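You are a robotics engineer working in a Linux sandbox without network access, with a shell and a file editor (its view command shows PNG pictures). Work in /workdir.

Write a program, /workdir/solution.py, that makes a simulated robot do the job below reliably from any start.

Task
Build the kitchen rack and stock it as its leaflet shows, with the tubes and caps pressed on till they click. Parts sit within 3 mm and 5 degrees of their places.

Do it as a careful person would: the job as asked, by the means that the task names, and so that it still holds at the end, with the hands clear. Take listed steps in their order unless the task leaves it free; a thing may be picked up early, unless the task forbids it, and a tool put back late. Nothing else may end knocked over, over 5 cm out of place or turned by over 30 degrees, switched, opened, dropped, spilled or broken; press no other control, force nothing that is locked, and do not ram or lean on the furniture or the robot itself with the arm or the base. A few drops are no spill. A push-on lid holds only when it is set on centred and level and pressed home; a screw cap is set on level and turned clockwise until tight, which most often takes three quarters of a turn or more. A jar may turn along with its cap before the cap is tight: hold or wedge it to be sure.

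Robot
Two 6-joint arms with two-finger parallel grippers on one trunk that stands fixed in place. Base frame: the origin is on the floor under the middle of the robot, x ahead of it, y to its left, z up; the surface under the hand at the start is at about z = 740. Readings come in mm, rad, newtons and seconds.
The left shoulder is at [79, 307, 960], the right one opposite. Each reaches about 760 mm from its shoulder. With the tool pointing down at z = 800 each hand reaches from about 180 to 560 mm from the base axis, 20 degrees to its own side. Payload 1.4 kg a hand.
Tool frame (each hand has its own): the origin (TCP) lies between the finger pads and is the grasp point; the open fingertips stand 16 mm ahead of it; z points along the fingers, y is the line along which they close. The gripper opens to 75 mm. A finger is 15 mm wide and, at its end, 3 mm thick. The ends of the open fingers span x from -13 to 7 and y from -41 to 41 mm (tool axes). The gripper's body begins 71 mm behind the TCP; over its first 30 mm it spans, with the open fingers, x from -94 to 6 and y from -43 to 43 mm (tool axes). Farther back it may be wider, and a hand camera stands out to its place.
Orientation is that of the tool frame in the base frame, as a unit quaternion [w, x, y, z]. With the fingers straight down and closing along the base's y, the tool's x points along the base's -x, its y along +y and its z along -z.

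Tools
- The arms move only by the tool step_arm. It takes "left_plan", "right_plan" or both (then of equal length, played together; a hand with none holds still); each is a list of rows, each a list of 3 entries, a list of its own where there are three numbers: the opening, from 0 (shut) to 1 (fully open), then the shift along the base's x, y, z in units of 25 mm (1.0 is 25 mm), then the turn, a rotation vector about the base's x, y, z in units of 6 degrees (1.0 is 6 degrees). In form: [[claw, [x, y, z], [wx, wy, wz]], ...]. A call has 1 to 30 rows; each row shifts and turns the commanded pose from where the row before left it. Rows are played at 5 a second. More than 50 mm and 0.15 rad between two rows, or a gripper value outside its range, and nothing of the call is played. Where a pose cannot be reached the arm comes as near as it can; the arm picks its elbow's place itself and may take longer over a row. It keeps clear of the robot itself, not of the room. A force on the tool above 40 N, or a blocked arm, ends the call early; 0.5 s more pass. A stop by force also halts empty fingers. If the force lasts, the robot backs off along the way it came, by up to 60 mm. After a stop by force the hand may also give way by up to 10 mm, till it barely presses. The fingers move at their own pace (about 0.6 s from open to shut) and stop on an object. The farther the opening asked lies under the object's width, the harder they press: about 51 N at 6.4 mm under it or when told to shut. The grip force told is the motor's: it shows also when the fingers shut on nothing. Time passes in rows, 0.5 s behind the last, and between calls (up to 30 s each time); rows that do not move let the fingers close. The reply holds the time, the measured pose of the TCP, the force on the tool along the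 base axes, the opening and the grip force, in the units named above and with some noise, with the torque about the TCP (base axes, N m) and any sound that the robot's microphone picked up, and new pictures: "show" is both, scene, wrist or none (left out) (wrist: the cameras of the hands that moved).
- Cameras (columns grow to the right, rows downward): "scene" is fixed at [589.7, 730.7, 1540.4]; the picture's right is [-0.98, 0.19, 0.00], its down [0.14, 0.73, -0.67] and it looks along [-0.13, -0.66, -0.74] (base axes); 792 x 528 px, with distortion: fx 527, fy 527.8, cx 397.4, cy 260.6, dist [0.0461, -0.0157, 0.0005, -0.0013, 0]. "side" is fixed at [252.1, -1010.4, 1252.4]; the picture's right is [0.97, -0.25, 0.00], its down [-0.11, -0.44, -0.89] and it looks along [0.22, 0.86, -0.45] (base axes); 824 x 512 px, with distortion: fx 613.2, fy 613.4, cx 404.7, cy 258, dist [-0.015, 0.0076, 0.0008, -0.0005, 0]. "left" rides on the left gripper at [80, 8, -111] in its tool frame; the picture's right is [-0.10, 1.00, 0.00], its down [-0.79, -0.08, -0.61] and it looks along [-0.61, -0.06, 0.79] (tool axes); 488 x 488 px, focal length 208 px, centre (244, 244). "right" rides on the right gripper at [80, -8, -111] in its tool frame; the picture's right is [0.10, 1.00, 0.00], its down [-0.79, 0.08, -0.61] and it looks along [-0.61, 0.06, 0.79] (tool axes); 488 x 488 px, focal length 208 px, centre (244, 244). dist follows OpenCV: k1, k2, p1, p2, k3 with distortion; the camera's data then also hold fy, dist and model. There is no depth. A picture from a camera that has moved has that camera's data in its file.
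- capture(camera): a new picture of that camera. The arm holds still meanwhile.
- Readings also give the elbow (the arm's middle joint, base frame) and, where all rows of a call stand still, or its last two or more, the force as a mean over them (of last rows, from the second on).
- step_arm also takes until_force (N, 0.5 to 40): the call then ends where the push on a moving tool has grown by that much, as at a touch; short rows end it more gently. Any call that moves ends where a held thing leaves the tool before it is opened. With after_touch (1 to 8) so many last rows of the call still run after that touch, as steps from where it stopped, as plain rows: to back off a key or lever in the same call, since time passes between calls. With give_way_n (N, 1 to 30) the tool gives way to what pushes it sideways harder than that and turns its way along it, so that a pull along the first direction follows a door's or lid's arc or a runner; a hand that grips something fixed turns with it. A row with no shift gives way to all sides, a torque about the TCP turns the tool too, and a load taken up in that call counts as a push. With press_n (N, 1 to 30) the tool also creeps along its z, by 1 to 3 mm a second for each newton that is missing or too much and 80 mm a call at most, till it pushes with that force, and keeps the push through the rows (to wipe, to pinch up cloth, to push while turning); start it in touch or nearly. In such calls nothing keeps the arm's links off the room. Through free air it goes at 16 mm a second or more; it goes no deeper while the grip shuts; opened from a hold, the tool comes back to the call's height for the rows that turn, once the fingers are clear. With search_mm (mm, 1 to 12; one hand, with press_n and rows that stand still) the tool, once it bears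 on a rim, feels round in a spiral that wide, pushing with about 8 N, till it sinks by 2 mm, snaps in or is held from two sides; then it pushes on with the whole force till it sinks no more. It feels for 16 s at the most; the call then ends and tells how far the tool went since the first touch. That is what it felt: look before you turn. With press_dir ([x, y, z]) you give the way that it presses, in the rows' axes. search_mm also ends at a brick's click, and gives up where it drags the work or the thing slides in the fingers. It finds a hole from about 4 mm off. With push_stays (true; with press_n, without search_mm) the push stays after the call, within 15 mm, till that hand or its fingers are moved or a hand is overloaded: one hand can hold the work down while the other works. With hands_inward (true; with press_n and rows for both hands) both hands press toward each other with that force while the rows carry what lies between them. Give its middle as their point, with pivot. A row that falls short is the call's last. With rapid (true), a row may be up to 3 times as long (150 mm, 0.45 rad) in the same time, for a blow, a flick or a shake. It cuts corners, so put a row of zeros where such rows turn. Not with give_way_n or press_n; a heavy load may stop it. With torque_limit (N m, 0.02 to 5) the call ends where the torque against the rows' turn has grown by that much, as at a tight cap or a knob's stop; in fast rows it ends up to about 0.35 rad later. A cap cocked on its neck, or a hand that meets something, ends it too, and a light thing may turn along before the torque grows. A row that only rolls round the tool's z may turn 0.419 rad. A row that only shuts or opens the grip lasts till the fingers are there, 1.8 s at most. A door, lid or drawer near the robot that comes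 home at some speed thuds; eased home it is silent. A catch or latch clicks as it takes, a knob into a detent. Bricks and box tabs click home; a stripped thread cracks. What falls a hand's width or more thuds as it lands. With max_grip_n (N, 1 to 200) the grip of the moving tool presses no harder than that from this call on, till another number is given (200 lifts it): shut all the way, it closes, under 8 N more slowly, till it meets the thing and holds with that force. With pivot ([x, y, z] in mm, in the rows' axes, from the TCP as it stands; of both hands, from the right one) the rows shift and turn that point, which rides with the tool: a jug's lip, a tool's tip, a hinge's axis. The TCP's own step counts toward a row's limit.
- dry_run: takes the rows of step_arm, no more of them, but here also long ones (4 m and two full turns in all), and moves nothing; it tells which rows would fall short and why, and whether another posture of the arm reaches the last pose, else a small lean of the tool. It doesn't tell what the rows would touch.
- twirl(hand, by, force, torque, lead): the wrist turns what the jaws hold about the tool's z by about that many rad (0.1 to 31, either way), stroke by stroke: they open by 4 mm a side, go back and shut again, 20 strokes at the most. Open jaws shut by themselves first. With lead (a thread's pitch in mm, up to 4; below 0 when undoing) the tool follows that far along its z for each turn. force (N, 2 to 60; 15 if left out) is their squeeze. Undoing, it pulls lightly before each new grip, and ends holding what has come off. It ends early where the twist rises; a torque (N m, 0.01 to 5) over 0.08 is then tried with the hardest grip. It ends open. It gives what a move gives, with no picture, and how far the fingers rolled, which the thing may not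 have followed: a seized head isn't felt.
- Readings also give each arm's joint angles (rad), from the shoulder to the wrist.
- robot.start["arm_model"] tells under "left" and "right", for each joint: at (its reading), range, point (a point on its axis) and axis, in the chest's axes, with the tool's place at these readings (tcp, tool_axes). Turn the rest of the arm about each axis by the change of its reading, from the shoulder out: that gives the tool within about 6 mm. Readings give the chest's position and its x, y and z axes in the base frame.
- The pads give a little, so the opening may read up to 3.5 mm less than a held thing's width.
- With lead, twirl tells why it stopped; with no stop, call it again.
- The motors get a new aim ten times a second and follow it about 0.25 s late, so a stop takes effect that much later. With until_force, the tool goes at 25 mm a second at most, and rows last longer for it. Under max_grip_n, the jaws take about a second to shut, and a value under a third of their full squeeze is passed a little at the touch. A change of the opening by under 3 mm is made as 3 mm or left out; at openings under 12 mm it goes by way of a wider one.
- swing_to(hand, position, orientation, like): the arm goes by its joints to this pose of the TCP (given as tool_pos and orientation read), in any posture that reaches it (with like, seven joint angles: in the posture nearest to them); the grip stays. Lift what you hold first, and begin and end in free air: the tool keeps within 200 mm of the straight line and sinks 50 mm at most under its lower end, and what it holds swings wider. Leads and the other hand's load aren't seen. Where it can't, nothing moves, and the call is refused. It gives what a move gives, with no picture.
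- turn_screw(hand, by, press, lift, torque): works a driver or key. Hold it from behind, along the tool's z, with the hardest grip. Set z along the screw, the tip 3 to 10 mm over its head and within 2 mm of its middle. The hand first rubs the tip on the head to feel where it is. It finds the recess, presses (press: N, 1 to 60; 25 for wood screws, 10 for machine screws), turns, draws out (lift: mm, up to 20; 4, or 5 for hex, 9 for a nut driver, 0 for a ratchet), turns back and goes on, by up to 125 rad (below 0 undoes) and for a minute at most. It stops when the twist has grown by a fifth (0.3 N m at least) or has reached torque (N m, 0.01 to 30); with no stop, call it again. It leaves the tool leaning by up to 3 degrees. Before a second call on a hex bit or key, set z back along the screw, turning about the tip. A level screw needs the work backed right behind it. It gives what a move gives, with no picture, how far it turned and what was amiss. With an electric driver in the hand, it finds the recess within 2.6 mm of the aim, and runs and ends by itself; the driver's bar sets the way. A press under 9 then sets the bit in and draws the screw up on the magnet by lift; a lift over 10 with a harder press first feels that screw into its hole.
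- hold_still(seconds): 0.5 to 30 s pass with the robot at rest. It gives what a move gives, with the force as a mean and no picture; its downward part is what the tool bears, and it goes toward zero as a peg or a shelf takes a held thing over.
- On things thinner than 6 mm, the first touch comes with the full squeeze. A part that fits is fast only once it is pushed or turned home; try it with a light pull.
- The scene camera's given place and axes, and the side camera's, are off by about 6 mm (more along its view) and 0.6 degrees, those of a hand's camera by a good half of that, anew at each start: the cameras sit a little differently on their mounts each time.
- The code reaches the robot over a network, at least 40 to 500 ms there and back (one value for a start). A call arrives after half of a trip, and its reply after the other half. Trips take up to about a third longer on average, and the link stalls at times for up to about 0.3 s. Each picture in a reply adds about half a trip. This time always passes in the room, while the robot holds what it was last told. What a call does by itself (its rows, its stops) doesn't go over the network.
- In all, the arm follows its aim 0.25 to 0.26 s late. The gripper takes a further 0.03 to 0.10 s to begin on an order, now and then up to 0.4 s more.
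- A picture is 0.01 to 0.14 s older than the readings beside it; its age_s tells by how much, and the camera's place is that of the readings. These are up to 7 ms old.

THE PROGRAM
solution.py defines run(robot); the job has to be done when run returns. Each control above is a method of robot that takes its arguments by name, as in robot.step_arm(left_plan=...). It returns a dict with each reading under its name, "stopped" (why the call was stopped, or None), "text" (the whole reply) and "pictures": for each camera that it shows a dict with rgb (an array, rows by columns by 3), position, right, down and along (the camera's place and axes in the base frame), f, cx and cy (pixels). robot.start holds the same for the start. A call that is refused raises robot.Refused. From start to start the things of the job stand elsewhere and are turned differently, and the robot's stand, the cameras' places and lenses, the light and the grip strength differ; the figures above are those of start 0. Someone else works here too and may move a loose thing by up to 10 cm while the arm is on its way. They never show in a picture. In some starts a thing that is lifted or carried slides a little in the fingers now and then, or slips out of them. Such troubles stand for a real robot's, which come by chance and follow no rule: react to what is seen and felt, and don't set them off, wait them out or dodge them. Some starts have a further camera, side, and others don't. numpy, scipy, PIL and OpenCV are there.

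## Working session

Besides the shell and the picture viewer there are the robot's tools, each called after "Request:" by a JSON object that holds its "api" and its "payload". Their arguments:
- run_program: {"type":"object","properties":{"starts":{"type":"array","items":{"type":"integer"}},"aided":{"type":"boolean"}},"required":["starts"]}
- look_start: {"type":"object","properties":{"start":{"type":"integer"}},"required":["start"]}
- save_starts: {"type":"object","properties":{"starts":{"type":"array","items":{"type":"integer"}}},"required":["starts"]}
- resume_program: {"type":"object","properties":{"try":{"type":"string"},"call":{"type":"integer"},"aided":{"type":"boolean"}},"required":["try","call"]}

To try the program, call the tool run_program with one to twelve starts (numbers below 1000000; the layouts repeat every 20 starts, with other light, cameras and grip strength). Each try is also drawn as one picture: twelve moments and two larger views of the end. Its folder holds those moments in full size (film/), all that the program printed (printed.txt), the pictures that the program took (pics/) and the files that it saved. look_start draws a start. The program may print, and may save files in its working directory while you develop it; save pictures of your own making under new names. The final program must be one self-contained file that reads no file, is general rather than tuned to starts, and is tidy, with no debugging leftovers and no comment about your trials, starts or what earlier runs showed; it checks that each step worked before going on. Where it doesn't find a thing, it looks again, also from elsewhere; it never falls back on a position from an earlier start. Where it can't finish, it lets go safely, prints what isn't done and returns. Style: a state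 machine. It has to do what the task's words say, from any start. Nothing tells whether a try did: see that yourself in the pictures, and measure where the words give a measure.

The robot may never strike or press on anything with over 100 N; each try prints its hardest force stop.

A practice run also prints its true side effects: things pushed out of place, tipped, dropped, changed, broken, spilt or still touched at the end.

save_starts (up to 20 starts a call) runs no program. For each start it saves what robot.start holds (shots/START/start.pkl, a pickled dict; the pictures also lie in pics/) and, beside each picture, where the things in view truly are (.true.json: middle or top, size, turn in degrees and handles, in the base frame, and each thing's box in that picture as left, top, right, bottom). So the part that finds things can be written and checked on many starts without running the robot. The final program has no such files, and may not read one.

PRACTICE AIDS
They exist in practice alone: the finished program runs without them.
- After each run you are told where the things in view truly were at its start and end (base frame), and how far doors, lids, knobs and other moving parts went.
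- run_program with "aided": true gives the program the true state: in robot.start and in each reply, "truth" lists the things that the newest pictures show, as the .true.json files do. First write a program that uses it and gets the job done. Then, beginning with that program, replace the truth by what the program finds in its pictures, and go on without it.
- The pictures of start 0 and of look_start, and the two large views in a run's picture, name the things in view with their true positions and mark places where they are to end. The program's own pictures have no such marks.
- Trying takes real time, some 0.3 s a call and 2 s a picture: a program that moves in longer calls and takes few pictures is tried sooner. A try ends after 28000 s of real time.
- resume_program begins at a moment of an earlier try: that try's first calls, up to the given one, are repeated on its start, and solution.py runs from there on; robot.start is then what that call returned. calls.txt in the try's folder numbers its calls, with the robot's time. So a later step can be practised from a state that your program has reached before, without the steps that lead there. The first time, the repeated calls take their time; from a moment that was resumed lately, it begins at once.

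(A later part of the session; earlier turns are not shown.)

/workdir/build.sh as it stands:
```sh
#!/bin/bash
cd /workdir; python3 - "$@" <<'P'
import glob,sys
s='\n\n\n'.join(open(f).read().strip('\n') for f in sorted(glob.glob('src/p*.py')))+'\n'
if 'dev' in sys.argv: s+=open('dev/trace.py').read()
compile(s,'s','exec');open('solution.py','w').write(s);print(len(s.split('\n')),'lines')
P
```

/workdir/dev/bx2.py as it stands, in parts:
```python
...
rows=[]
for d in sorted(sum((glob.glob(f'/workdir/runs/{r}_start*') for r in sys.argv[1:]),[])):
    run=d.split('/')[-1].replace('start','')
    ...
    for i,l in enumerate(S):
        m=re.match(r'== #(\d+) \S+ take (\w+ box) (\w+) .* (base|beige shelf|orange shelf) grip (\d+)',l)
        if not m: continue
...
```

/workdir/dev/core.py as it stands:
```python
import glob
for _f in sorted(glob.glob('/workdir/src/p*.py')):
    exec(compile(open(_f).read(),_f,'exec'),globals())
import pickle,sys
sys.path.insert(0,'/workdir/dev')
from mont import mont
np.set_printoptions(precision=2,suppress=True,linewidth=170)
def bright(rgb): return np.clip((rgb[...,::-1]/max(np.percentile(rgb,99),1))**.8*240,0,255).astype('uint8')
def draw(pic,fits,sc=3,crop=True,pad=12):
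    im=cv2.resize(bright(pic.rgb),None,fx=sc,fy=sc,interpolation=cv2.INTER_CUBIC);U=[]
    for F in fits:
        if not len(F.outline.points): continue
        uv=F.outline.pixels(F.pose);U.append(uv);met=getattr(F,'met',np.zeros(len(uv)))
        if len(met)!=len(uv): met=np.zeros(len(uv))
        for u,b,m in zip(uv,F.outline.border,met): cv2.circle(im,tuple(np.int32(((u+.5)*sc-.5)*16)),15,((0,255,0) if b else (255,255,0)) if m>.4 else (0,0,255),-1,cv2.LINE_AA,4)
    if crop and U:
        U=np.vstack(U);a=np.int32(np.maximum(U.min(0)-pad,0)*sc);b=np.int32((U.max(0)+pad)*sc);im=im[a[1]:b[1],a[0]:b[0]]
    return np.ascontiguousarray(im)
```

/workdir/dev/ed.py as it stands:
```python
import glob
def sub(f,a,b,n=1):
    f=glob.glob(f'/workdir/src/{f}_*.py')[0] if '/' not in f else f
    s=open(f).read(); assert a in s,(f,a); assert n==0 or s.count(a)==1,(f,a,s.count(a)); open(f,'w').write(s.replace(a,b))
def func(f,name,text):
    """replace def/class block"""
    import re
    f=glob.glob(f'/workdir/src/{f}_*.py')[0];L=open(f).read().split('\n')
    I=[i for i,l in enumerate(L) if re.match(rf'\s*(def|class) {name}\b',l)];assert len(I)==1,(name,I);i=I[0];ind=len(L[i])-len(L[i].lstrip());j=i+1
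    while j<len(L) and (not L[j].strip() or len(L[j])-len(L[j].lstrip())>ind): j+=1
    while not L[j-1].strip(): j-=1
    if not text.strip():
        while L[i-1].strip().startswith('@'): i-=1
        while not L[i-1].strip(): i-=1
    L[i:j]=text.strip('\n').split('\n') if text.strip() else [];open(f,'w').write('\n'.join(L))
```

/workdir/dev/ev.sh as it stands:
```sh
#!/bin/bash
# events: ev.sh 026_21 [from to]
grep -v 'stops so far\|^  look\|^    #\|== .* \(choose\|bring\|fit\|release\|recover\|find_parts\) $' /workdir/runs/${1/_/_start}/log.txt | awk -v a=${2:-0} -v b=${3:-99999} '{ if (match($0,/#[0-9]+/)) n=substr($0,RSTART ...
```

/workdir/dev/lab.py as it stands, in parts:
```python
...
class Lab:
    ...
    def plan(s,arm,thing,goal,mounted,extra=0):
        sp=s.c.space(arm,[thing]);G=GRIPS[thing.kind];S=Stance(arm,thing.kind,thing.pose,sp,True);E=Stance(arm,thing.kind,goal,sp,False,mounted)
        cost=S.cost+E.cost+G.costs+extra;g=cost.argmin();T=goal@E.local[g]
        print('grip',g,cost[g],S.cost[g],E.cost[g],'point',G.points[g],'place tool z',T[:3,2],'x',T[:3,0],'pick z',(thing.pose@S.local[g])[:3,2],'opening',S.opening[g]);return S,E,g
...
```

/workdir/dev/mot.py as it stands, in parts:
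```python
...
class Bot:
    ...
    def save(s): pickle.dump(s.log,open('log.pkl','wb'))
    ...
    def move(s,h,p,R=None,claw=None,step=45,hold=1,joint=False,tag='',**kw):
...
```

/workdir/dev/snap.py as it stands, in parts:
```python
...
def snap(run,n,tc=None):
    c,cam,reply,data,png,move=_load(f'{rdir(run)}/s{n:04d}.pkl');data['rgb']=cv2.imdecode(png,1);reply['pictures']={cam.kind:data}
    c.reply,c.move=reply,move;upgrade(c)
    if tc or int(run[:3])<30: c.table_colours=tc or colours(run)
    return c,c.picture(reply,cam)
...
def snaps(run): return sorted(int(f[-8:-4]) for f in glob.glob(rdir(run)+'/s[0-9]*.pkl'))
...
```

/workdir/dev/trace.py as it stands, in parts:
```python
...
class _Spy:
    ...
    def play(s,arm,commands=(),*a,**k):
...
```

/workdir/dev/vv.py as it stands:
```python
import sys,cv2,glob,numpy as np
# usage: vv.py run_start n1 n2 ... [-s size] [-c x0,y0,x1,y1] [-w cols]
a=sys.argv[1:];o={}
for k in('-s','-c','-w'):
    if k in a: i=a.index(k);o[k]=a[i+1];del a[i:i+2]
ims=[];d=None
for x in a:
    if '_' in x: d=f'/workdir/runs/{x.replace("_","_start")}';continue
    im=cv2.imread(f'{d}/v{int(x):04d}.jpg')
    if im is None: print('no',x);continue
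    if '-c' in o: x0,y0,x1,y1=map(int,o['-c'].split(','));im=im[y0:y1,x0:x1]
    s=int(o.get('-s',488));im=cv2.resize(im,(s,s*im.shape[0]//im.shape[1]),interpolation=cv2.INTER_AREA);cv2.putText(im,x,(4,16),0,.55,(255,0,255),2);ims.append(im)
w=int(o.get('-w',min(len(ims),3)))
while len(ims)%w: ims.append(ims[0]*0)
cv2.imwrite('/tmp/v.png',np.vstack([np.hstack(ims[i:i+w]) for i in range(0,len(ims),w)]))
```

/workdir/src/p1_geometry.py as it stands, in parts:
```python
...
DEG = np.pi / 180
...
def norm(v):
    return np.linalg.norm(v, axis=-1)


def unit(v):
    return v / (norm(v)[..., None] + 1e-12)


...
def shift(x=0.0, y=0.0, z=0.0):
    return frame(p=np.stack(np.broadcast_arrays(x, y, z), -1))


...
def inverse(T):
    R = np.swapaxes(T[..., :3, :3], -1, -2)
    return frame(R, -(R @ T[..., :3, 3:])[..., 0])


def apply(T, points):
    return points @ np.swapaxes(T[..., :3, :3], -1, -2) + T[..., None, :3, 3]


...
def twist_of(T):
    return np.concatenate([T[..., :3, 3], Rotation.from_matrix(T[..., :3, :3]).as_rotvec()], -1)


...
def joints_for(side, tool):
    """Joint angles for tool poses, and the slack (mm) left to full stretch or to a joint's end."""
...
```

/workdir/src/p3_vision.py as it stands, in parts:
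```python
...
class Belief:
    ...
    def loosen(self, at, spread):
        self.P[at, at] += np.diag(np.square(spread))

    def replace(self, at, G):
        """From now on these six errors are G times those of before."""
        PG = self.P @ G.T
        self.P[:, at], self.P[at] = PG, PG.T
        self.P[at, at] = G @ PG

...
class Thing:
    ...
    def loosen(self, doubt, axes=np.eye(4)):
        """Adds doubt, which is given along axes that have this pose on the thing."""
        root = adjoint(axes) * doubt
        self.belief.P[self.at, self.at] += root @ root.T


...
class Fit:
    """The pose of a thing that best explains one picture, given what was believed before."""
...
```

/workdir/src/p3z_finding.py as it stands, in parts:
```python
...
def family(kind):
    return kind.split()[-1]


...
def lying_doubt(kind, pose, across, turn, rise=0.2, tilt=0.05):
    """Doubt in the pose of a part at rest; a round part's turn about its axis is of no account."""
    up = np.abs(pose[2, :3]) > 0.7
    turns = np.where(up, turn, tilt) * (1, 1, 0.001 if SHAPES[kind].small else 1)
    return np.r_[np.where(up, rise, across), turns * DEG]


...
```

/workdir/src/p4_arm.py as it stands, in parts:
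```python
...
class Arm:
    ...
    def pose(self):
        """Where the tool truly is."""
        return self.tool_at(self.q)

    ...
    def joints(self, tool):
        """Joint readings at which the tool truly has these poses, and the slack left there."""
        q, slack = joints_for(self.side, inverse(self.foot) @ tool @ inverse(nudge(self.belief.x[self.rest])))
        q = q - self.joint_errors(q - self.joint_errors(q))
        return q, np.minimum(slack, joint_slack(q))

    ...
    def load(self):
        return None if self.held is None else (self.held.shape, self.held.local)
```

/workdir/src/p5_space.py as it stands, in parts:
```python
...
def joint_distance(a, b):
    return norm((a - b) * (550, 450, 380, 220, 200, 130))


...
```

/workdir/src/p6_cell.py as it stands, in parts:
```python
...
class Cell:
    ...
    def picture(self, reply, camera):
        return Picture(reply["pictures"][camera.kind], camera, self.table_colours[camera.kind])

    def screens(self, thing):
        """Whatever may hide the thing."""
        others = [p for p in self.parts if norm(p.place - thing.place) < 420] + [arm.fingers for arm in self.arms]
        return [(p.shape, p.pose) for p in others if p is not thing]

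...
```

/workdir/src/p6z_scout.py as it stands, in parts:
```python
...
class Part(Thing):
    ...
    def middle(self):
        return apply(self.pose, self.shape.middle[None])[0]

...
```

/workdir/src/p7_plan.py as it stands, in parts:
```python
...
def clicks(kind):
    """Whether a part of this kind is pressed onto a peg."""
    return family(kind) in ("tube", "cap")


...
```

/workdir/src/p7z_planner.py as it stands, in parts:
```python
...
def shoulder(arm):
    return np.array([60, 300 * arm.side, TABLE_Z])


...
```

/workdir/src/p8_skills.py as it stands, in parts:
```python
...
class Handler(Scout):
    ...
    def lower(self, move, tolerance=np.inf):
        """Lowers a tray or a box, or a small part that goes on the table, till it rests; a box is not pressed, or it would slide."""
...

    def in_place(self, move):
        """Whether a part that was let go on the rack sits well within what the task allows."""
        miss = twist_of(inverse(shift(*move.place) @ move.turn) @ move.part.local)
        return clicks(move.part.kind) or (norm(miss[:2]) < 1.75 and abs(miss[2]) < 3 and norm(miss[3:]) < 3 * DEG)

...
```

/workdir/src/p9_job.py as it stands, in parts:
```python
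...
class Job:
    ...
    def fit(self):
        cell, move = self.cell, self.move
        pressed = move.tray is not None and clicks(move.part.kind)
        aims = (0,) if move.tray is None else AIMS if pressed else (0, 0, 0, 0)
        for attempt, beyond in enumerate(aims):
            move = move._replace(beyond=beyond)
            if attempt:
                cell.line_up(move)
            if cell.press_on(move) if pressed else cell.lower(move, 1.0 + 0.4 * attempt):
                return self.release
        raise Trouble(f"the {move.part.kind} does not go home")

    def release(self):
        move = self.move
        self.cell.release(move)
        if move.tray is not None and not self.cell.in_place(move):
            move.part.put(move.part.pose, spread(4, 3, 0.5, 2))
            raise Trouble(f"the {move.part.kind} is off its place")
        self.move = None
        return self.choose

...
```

View /tmp/v.png

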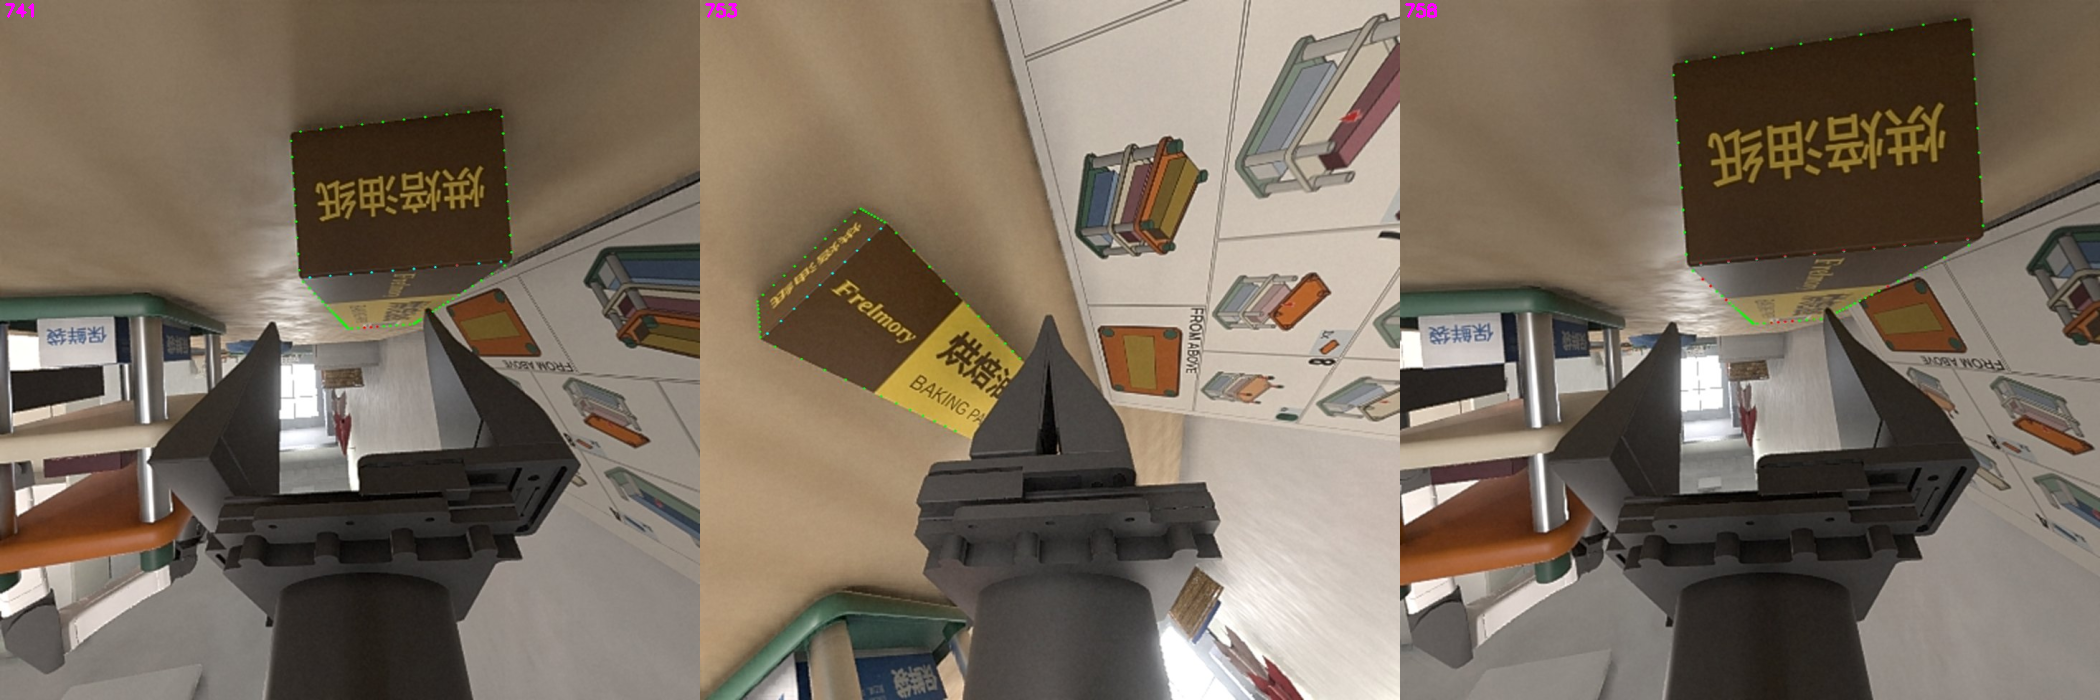

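```bash
cd /workdir/dev; cat snap.py | head -30; OMP_NUM_THREADS=1 python3 - <<'E'
from snap import *
np.set_printoptions(precision=3,suppress=True,linewidth=200)
for n in (738,741,749,753,758,778,780):
    c,p=snap('052_170',n);a=c.arms[0];r=c.reply
    print(n,'q',a.q,'read',np.array(r['left_joint angles']),'slack',joints_for(1,a.reading)[1].round(1),'F',a.force,'lead',(a.command-a.reading)[:3,3].round(1),'pos',a.reading[:3,3].round(),'elbow',r['left_elbow'])
import pickle
C=pickle.load(open('/workdir/runs/052_start170/joints.pkl','rb'))
for x in C:
    if 738<=x[0]<=746 or 755<=x[0]<=762: print(x[0],x[1],'cmd',x[4][:3,3].round(),'slack cmd',joints_for(x[2],x[4])[1].round(1),'q',x[6],'F',x[7],x[12])
E
```

```text
from core import *
import core,types
class _Dummy: pass
def _load(f):
    class U(pickle.Unpickler):
        def persistent_load(s,p): return None if p=='robot' else SHAPES[p[1:]] if p[0]=='S' else getattr(core,p[1:])
    return U(open(f,'rb')).load()
def rdir(run): return '/workdir/runs/'+run.replace('_','_start')
@functools.cache
def colours(run):
    o={}
    for n in snaps(run)[1::-1]:
        c,p=snap(run,n,dict(left=USUAL_TABLE,right=USUAL_TABLE));o[p.camera.kind]=p.true_table_colour(p.camera.parent.fingers)
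    return o
def snap(run,n,tc=None):
    c,cam,reply,data,png,move=_load(f'{rdir(run)}/s{n:04d}.pkl');data['rgb']=cv2.imdecode(png,1);reply['pictures']={cam.kind:data}
    c.reply,c.move=reply,move;upgrade(c)
    if tc or int(run[:3])<30: c.table_colours=tc or colours(run)
    return c,c.picture(reply,cam)
def upgrade(c):
    if not hasattr(c,'unsafe'):
        c.unsafe=[];c.lost={}
        if not hasattr(c.belief,'things'): c.belief.things=[*c.parts,c.probe]+[t for a in c.arms for t in (a.fingers,a.camera)]
        for p in c.parts:
            if not hasattr(p,'evidence'): p.evidence=-3 if p.kind=='short tube' else 3
def snaps(run): return sorted(int(f[-8:-4]) for f in glob.glob(rdir(run)+'/s[0-9]*.pkl'))
def ck(run,name): return _load(glob.glob(f'{rdir(run)}/ck{name}*.pkl')[0])
COL={'base':(60,160,60),'beige shelf':(170,200,210),'orange shelf':(40,130,240),'cap':(0,120,0),'blue box':(220,120,40),'pink box':(200,120,240),'yellow box':(0,210,230),'long tube':(60,60,60),'short tube':(140,140,140)}
def topmap(c,s='',sc=2.5):
    W,H=int(1600/sc),int(950/sc);im=np.full((H,W,3),255,'uint8');px=lambda p:np.int32(np.c_[(800-p[:,1])/sc,(1000-p[:,0])/sc])
738 q [ 0.964  0.688  0.857  0.774  1.066 -0.505] read [ 0.965  0.686  0.     0.86   0.771  1.068 -0.504] slack 24.4 F [-5.65  7.78 -4.34] lead [ 0.7  3.1 -5.3] pos [ 336. -206. 1046.] elbow [167.3, 146.1, 1164.0]
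741 q [ 0.132  1.294  0.589  0.763  0.673 -1.098] read [ 0.133  1.292  0.     0.592  0.761  0.674 -1.096] slack 7.8 F [-7.2   1.12  3.29] lead [2.  1.1 8.4] pos [648. 115. 821.] elbow [330.9, 264.1, 1033.2]
749 q [-0.768  0.092  1.488  1.179  1.538 -0.049] read [-0.768  0.093  0.     1.487  1.18   1.539 -0.051] slack 71.5 F [2.51 2.21 1.33] lead [-5.7 -2.5 -3.2] pos [ 306.  533. 1041.] elbow [92.1, 331.0, 1222.9]
753 q [ 0.363  1.016  1.182  0.121  1.587 -1.485] read [ 0.363  1.016  0.     1.182  0.12   1.587 -1.485] slack 56.1 F [-6.26  2.77  1.73] lead [ 4.3  2.1 -0.3] pos [685. 112. 838.] elbow [288.2, 213.0, 1098.9]
758 q [ 0.164  1.304  0.598  0.711  0.653 -1.063] read [ 0.164  1.306  0.     0.593  0.714  0.654 -1.063] slack 8.2 F [10.5  -0.95 -1.7 ] lead [ 7.4  2.1 15.3] pos [645.  93. 818.] elbow [331.0, 255.1, 1028.9]
778 q [ 0.213  1.158  0.74   0.72   0.822 -1.026] read [ 0.213  1.157  0.     0.74   0.721  0.822 -1.026] slack 16.1 F [-1.12 -0.12  1.3 ] lead [-4.9 -0.7 -6.6] pos [632.  89. 841.] elbow [316.1, 245.1, 1066.1]
780 q [ 0.207  1.207  0.769  0.65   0.821 -1.013] read [ 0.206  1.206  0.     0.771  0.648  0.819 -1.014] slack 18.0 F [-11.41   1.11   0.9 ] lead [-4.3 -1.3 -6.2] pos [634.  92. 808.] elbow [320.9, 245.0, 1054.1]
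738 release cmd [ 337. -203. 1040.] slack cmd 26.4 q [ 0.964  0.688  0.857  0.774  1.066 -0.505] F [-5.65  7.78 -4.34] False
739 take cmd [ 336. -206. 1046.] slack cmd 24.4 q [ 0.964  0.689  0.856  0.775  1.066 -0.505] F [-5.2   6.82 -3.9 ] False
740 take cmd [650. 116. 830.] slack cmd 7.8 q [ 0.133  1.27   0.569  0.677  0.599 -1.118] F [-6.   0.8  9.5] False
741 take cmd [650. 116. 830.] slack cmd 7.8 q [ 0.132  1.294  0.589  0.763  0.673 -1.098] F [-7.2   1.12  3.29] False
742 recover cmd [650. 116. 830.] slack cmd 7.8 q [ 0.133  1.293  0.582  0.764  0.678 -1.096] F [ 1.11  0.15 -2.58] False
743 recover cmd [644. 116. 826.] slack cmd 7.2 q [ 0.132  1.289  0.574  0.803  0.673 -1.099] F [-2.   0.3 -2.7] True
744 recover cmd [642. 116. 843.] slack cmd 6.9 q [ 0.131  1.26   0.567  0.84   0.671 -1.101] F [ 1.9  0.7 -1.8] True
745 recover cmd [ 275. -517. 1025.] slack cmd 43.9 q [-0.798  0.124  1.494  1.32   1.569  0.041] F [ 0.11  0.12 -0.28] False
746 recover cmd [ 300.  530. 1038.] slack cmd 73.3 q [-0.766  0.093  1.479  1.179  1.538 -0.052] F [2.9 3.2 2.4] False
755 recover cmd [ 276. -517. 1026.] slack cmd 42.6 q [-0.791  0.125  1.49   1.343  1.563  0.068] F [0.04 0.36 0.09] False
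756 take cmd [678. 109. 863.] slack cmd 39.5 q [ 0.303  0.997  1.036  0.344  1.352 -1.385] F [-2.8  1.2 -1.4] False
757 take cmd [653.  95. 834.] slack cmd 5.0 q [ 0.164  1.288  0.542  0.691  0.656 -1.063] F [-23.5   2.5   5.2] False
758 take cmd [653.  95. 834.] slack cmd 5.0 q [ 0.164  1.304  0.598  0.711  0.653 -1.063] F [10.5  -0.95 -1.7 ] False
759 recover cmd [653.  95. 834.] slack cmd 5.0 q [ 0.164  1.304  0.598  0.711  0.653 -1.063] F [ 9.45 -0.89 -1.41] False
760 recover cmd [638.  93. 829.] slack cmd 7.9 q [ 0.163  1.285  0.591  0.767  0.638 -1.07 ] F [-8.7  0.5 -5.4] True
761 recover cmd [638.  94. 840.] slack cmd 7.3 q [ 0.163  1.269  0.578  0.794  0.646 -1.072] F [ 3.5  0.  -2.7] True
762 recover cmd [ 275. -511. 1027.] slack cmd 38.7 q [-0.789  0.126  1.49   1.342  1.564  0.069] F [ 0.02 -0.07  0.06] False
```

```bash
cd /workdir/dev; ./ev.sh 052_163 130 185 20; python3 vv.py 052_163 147 149 156 -s 700 -w 3; grep -h "look #1[45][0-9]" ../runs/052_start163/log.txt | sed -E 's/ +/ /g' | tr '|' '\n' | grep "look\|long tub" | cut -c1-130
```

```text
#144 long tube left cost 14 from [592 504 750] to [272 512 750] table grip 13 open 55/40 sl 23 100
take: things have moved around the long tube
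#153 long tube left cost 15 from [594 527 750] to [272 512 750] table grip 14 open 68/40 sl 66 75
take: things have moved around the long tube
#165 orange shelf right cost 8 from [563 -227 751] to [488 -640 752] table grip 30 open 20/20 sl 81 73
 look #144 l long tub q0.80 n66 s0.8 f0.81 v1.00 [-0.3 -1.8 -1.4][-0.1 -0.3 -0. ] T[ 0 -2 0]t90/90
 look #147 l beige sh NO q0.82 n68 s1.1 f0.05 v0.00 [ 0.6 -0.6 -0.4][ 0.1 -0.4 0.3] T[-2 1 0]y0t0/0 
 long tub q0.65 n72 s3.7 [ 4.9 12.6 -9.5][1.3 0.1 0.8] T[-8 -5 0]t90/90 
 long tub NO q0.64 n73 s1.7 f0.75 v1.00 [ 1.5 13.4 -11.5][ 1.1 -0.1 0.2] T[-17 -11 0]t90/90
 look #149 l beige sh NO q0.80 n65 s4.3 [ 3. -5. 6.2][-0.6 -1. 0.4] T[-1 1 0]y0t0/0 
 long tub NO q0.43 n76 s2.1 [-2.8 -1. 1.1][ 0.3 -0.1 -0.3] T[-8 -5 0]t90/90 
 long tub q0.71 n67 s3.7 f0.87 v1.00 [ 3.7 -5.9 31.5][-1.4 -0.3 0.4] T[-18 -35 0]t90/90
 look #156 l beige sh NO q0.81 n71 s5.3 [ 3.2 -5.3 8. ][-0.7 -0.3 0.3] T[-1 1 0]y0t0/0 
 long tub NO q0.09 n73 s0.8 [-0.4 0.5 -3.1][ 0.1 0.1 -0. ] T[-86 10 0]t90/90 
 long tub NO q0.09 n74 s1.1 f0.03 v1.00 [-0.6 8.3 -6.1][-2.3 -0.1 -0. ] T[-86 10 0]t90/90
```

View /tmp/v.png

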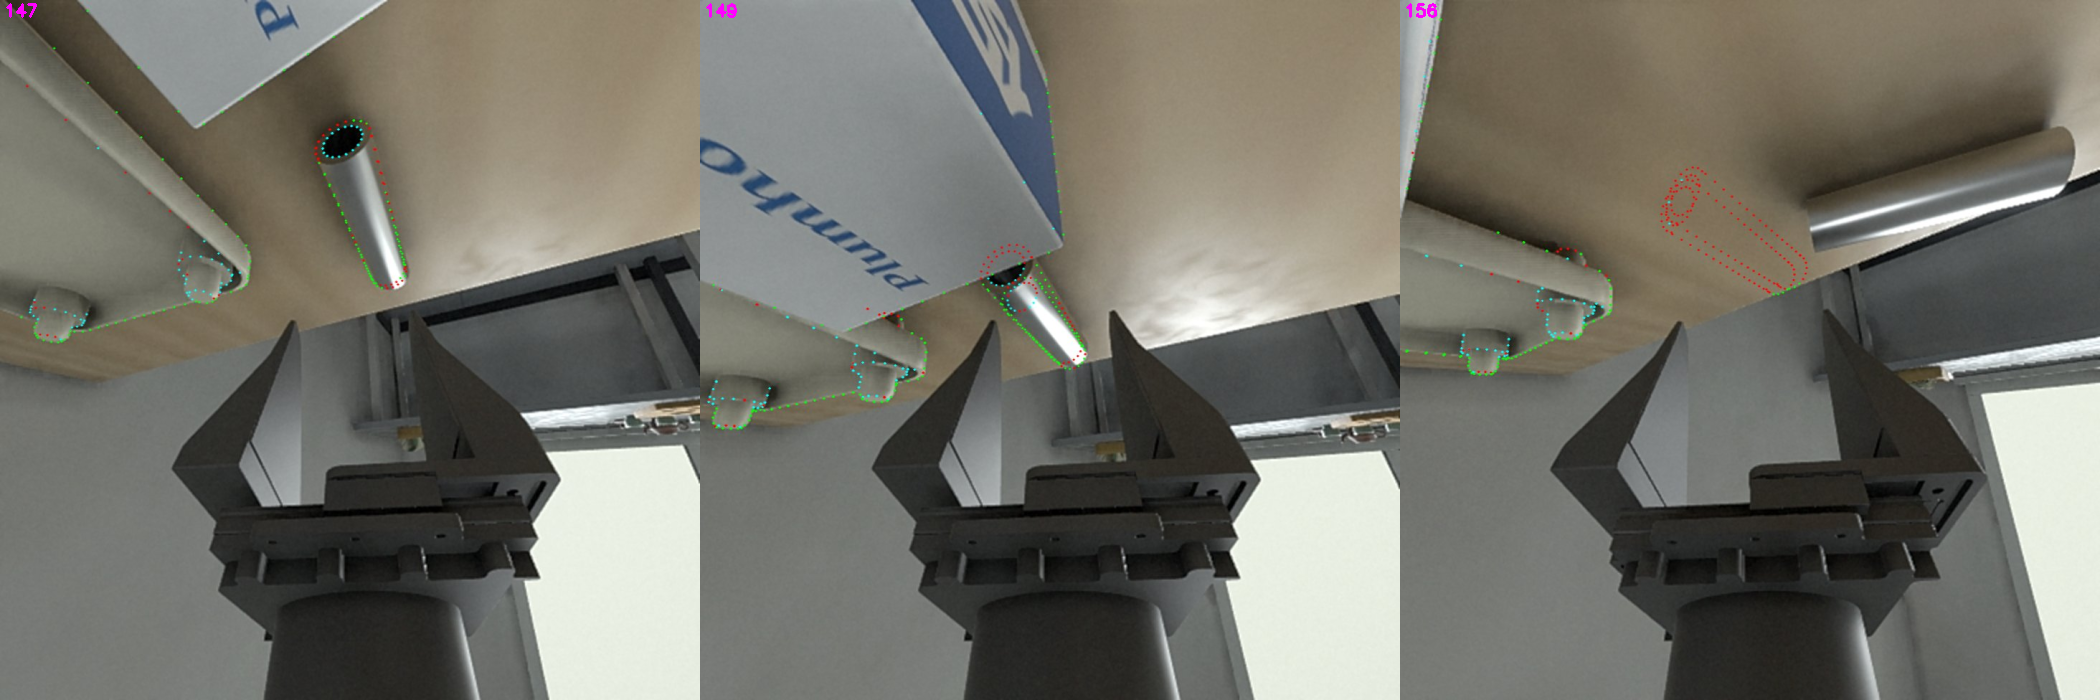

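```bash
cd /workdir/dev; OMP_NUM_THREADS=1 python3 - <<'E'
from snap import *
np.set_printoptions(precision=2,suppress=True,linewidth=200)
R={1:[],-1:[]};S={1:[],-1:[]}
for d in sorted(sum((glob.glob(f'/workdir/runs/{r}_start*') for r in ('039','047','048','050','052')),[])):
    run=d.split('/')[-1].replace('start','')
    c,p=snap(run,snaps(run)[-1])
    for a in c.arms:
        x=c.belief.x;sd=np.sqrt(np.diag(c.belief.P))
        R[a.side].append(np.degrees(np.r_[x[a.offsets],x[a.waves],x[a.backlash]]));S[a.side].append(np.degrees(np.r_[sd[a.offsets],sd[a.waves],sd[a.backlash]]))
for s in R:
    A=np.array(R[s]);B=np.array(S[s]);print('side',s,len(A))
    for k,n in enumerate(('off','sin','cos','lash')): print(' ',n,'mean',A[:,6*k:6*k+6].mean(0),'sd',A[:,6*k:6*k+6].std(0),'post sd',B[:,6*k:6*k+6].mean(0))
E
```

```text
side 1 47
  off mean [-0.08  1.01 -0.44  1.09  0.36  0.3 ] sd [0.72 0.35 0.29 2.45 1.12 1.82] post sd [0.43 0.39 0.32 0.29 0.26 0.16]
  sin mean [ 0.18  0.26 -0.04 -0.22  0.08 -0.06] sd [0.15 0.14 0.21 0.16 0.15 0.09] post sd [0.14 0.21 0.21 0.19 0.29 0.1 ]
  cos mean [-0.06 -0.25 -0.08  0.33  0.42  0.06] sd [0.17 0.14 0.11 0.22 0.1  0.11] post sd [0.25 0.23 0.11 0.25 0.14 0.16]
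  lash mean [0.13 0.06 0.01 0.03 0.07 0.05] sd [0.02 0.01 0.01 0.02 0.02 0.02] post sd [0.02 0.01 0.02 0.02 0.03 0.04]
side -1 47
  off mean [ 0.12  0.85 -0.57  0.43  0.14  0.48] sd [0.8  0.4  0.44 2.28 1.56 2.17] post sd [0.42 0.39 0.34 0.3  0.31 0.18]
  sin mean [ 0.19  0.38 -0.02 -0.15 -0.04 -0.06] sd [0.11 0.13 0.15 0.14 0.24 0.08] post sd [0.16 0.21 0.23 0.2  0.33 0.11]
  cos mean [-0.07 -0.3  -0.2   0.36  0.41  0.04] sd [0.16 0.16 0.1  0.22 0.12 0.15] post sd [0.27 0.24 0.12 0.26 0.15 0.19]
  lash mean [0.12 0.06 0.01 0.02 0.06 0.06] sd [0.03 0.01 0.01 0.02 0.03 0.02] post sd [0.02 0.02 0.02 0.03 0.03 0.04]
```

```bash
cd /workdir/dev; cat > post.py <<'E'
from snap import *
import re
rows=[]
for d in sorted(sum((glob.glob(f'/workdir/runs/{r}_start*') for r in sys.argv[2:]),[])):
    run=d.split('/')[-1].replace('start','');N=snaps(run)
    for l in open(d+'/log.txt'):
        m=re.match(r'== #(\d+) \S+ take ',l)
        if not m: continue
        n=next((k for k in N if k>int(m[1])),None)
        if n is None: continue
        c,p=snap(run,n);mv=c.move
        if mv is None or not hasattr(mv,'grip') or p.camera is not mv.arm.camera or mv.arm.held is not None: continue
        part,a=mv.part,mv.arm;part.loosen(lying_doubt(part.kind,part.pose,7,3))
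        f=Fit(p,part,c.screens(part))
        if f.count<15 or f.quality<0.6: continue
        e=apply(p.camera.pose@f.pose,part.shape.middle[None])[0]-part.middle
        r=unit((a.pose[:3,3]-shoulder(a))*(1,1,0));t=np.cross(Z,r)*a.side
        rows.append((int(run[:3]),int(run[4:]),n,a.side,*a.q,joints_for(a.side,a.reading)[1],e@r,e@t,e[2],f.quality,part.shape.small))
np.save(sys.argv[1],np.array(rows));print(len(rows))
E
(OMP_NUM_THREADS=1 python3 post.py /tmp/pa.npy 039 047 050 & OMP_NUM_THREADS=1 python3 post.py /tmp/pb.npy 048 052; wait); python3 - <<'E'
import numpy as np
np.set_printoptions(precision=1,suppress=True,linewidth=200)
R=np.r_[np.load('/tmp/pa.npy'),np.load('/tmp/pb.npy')];q=R[:,4:10];e=R[:,11:14]
for name,v,edges in (('q5',q[:,4]-np.pi/2,[-1.6,-1,-.85,-.7,-.5,-.2,.2,.5,.7,.85,1,1.6]),('slack',R[:,10],[0,8,12,18,30,60,300]),('q4',q[:,3],[-1.6,-1,-.5,0,.5,1,1.6]),('q6',q[:,5],[-2.1,-1.5,-1,-.5,0,.5,1,1.5,2.1])):
    print(name)
    for a,b in zip(edges,edges[1:]):
        s=(v>=a)&(v<b)
        if s.sum(): print(f'  {a:5}..{b:5} n{s.sum():4} median',np.median(e[s],0),'mad',1.48*np.median(abs(e[s]-np.median(e[s],0)),0),'p90',np.percentile(np.linalg.norm(e[s],axis=1),90).round(1))
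E
```

```text
462
578
q5
     -1..-0.85 n  24 median [-0.7 -0.1 -0.4] mad [1.4 2.7 0.6] p90 5.6
  -0.85.. -0.7 n  64 median [-0.2 -0.1 -0.1] mad [1.4 1.8 0.7] p90 4.3
   -0.7.. -0.5 n  99 median [-0.2 -0.3 -0.4] mad [1.  1.4 0.6] p90 4.3
   -0.5.. -0.2 n 182 median [-0.1 -0.5  0. ] mad [1.1 1.3 1. ] p90 3.6
   -0.2..  0.2 n 458 median [-0.3  0.   0. ] mad [1.5 1.1 1.2] p90 4.4
    0.2..  0.5 n 157 median [-0.2  0.2 -0.1] mad [1.  1.2 0.8] p90 4.1
    0.5..  0.7 n  38 median [-0.4  0.  -0.6] mad [1.2 1.4 0.7] p90 4.6
    0.7.. 0.85 n  13 median [-0.1  0.7 -0.1] mad [1.2 1.5 0.9] p90 5.6
   0.85..    1 n   5 median [-0.2 -0.5 -0.2] mad [1.9 0.8 0.7] p90 3.5
slack
      0..    8 n   4 median [-0.3  0.  -0.2] mad [0.5 1.2 0.9] p90 14.3
      8..   12 n  13 median [-0.6  0.6  0.1] mad [1.8 1.6 1.2] p90 6.6
     12..   18 n  36 median [-1.3 -0.1  0.1] mad [1.8 1.8 1.3] p90 6.2
     18..   30 n  69 median [-0.7  1.3 -0. ] mad [1.5 2.3 0.9] p90 5.1
     30..   60 n 272 median [-0.5 -0.1  0.1] mad [1.2 1.5 0.9] p90 4.7
     60..  300 n 646 median [-0.  -0.1 -0.2] mad [1.3 1.  1. ] p90 4.0
q4
     -1.. -0.5 n  31 median [ 1.2 -0.  -1.1] mad [2.  1.2 0.7] p90 5.1
   -0.5..    0 n 152 median [ 0.2  0.  -0.6] mad [1.3 0.9 0.9] p90 4.0
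      0..  0.5 n 358 median [-0.1  0.  -0.1] mad [1.2 1.1 1. ] p90 3.6
    0.5..    1 n 336 median [-0.3 -0.2 -0. ] mad [1.2 1.5 0.7] p90 4.4
      1..  1.6 n 163 median [-1.1 -0.2  0.8] mad [1.4 1.5 1.5] p90 5.3
q6
   -2.1.. -1.5 n  63 median [-0.3  0.3 -0.4] mad [1.4 1.4 0.8] p90 4.8
   -1.5..   -1 n 108 median [-0.2  0.  -0.2] mad [1.  1.5 0.6] p90 3.6
     -1.. -0.5 n 123 median [-0.2 -0.2 -0.1] mad [1.3 1.4 0.7] p90 3.8
   -0.5..    0 n 259 median [-0.3 -0.   0.1] mad [1.4 1.1 1.2] p90 4.2
      0..  0.5 n 255 median [-0.2  0.1 -0.1] mad [1.4 1.  1.2] p90 4.4
    0.5..    1 n 124 median [-0.6 -0.3  0. ] mad [1.5 1.4 1.3] p90 5.3
      1..  1.5 n  73 median [-0.1 -0.5 -0.1] mad [0.9 1.  0.8] p90 3.6
    1.5..  2.1 n  35 median [ 0.1 -0.4 -0.1] mad [1.2 1.4 0.9] p90 4.9
```

```bash
cd /workdir/dev; OMP_NUM_THREADS=1 python3 - <<'E'
from snap import *
np.set_printoptions(precision=1,suppress=True,linewidth=200)
R=np.r_[np.load('/tmp/pa.npy'),np.load('/tmp/pb.npy')];J={}
out=[]
for r in R:
    k=f'{int(r[0]):03d}_start{int(r[1])}'
    if k not in J: J[k]={x[0]:x for x in pickle.load(open(f'/workdir/runs/{k}/joints.pkl','rb'))}
    x=J[k].get(int(r[2]))
    if x is None: continue
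    out.append((joint_distance(x[5],x[6]),norm(r[11:14])))
    if norm(r[11:14])>8.5 or out[-1][0]>12: print(k,int(r[2]),'e',r[11:14],'moved',out[-1][0].round(1),'slack',r[10].round(),'q456',r[7:10],'q',r[14].round(2),'small',r[15])
O=np.array(out)
for a,b in ((0,.5),(.5,1),(1,2),(2,4),(4,8),(8,100)):
    s=(O[:,0]>=a)&(O[:,0]<b);print(a,b,s.sum(),np.percentile(O[s,1],[50,90]) if s.sum() else '')
E
```

```text
039_start103 158 e [-3.9 15.2 -9.1] moved 5.1 slack 21.0 q456 [0.9 1.9 0.9] q 0.62 small 1.0
039_start103 695 e [-0.2 13.8  0.7] moved 1.3 slack 128.0 q456 [-0.1  1.4 -0.1] q 0.78 small 0.0
039_start105 503 e [-7.9  6.   2.8] moved 0.7 slack 37.0 q456 [1.4 1.5 0. ] q 0.74 small 1.0
039_start108 94 e [11.1 -7.9  1.2] moved 0.7 slack 121.0 q456 [0.8 1.5 0.3] q 0.69 small 1.0
047_start123 495 e [-5.8 -8.7  0.4] moved 0.8 slack 55.0 q456 [ 0.5  1.4 -0.2] q 0.76 small 0.0
048_start142 86 e [ 11.3 -14.2   0.5] moved 0.4 slack 73.0 q456 [1.  1.5 0.8] q 0.75 small 1.0
048_start144 44 e [-11.8  -0.4   2.1] moved 0.9 slack 56.0 q456 [1.  1.6 0.7] q 0.8 small 1.0
048_start147 303 e [ 7.3 19.9  0.7] moved 1.7 slack 96.0 q456 [ 0.7  1.1 -1.6] q 0.97 small 0.0
048_start148 276 e [-14.3   1.4  -1.2] moved 1.1 slack 70.0 q456 [0.4 2.1 0.7] q 0.74 small 1.0
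048_start151 114 e [14.6 11.9 -6.2] moved 2.0 slack 19.0 q456 [0.9 2.  0.8] q 0.72 small 1.0
048_start151 929 e [ 0.8 29.  -3.9] moved 2.8 slack 175.0 q456 [ 0.1  1.6 -0.1] q 0.66 small 0.0
048_start151 948 e [10.1  0.9  2.9] moved 3.1 slack 104.0 q456 [-0.4  1.5 -0.2] q 0.74 small 0.0
052_start163 147 e [-17.   -4.4  -1.5] moved 3.0 slack 16.0 q456 [0.9 1.9 0.9] q 0.62 small 1.0
052_start163 262 e [-22.8   5.    1.2] moved 1.5 slack 54.0 q456 [ 0.3  1.3 -0.3] q 0.91 small 0.0
052_start167 98 e [-9.1 12.3 -0.1] moved 2.1 slack 45.0 q456 [1.  2.3 1.6] q 0.71 small 1.0
052_start170 741 e [18.9  0.9  5.5] moved 27.6 slack 8.0 q456 [ 0.8  0.7 -1.1] q 0.73 small 0.0
052_start170 758 e [16.5  0.9 -0.4] moved 22.6 slack 8.0 q456 [ 0.7  0.7 -1.1] q 0.64 small 0.0
0 0.5 79 [2.4 4. ]
0.5 1 301 [2.  4.5]
1 2 427 [1.9 4.2]
2 4 202 [1.7 4.2]
4 8 27 [2.4 5.1]
8 100 4 [ 9.4 18.7]
```

```bash
cd /workdir/dev; grep -n "look(.*hold" ../src/*.py; python3 - <<'E'
from ed import *
func('p6','look','''
    def look(self, arm):
        """A picture is a little older than the readings, so it is taken again if the arm has not yet come to rest."""
        for _ in range(3):
            before, reply = arm.q, self.play(arm, hold=2, show="wrist")
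            if joint_distance(before, arm.q) < 8:
                break
        return self.picture(reply, arm.camera)
''')
sub('p9',"cell.lower(move, 1.0 + 0.4 * attempt)","cell.lower(move, 1.0 + 0.1 * attempt ** 2)")
func('p8','in_place','''
    def in_place(self, move, failures):
        """Whether a part that was let go on the rack sits well within what the task allows; a box's first tries are judged harder."""
        miss = twist_of(inverse(shift(*move.place) @ move.turn) @ move.part.local)
        tolerance = min(1.45 + 0.2 * failures, 2.0) if family(move.part.kind) == "box" else 2.0
        return clicks(move.part.kind) or (norm(miss[:2]) < tolerance and abs(miss[2]) < 3 and norm(miss[3:]) < 3 * DEG)
''')
sub('p9',"not self.cell.in_place(move):","not self.cell.in_place(move, self.plan.failures[move.part.kind, tuple(move.place)]):")
E
cd ..; ./build.sh dev; python3 dev/unused.py
```

```text
../src/p6_cell.py:169:    def look(self, arm, hold=2):
2805 lines
unused: []
undefined: set()
longest [142, 143, 144, 146, 148]
```

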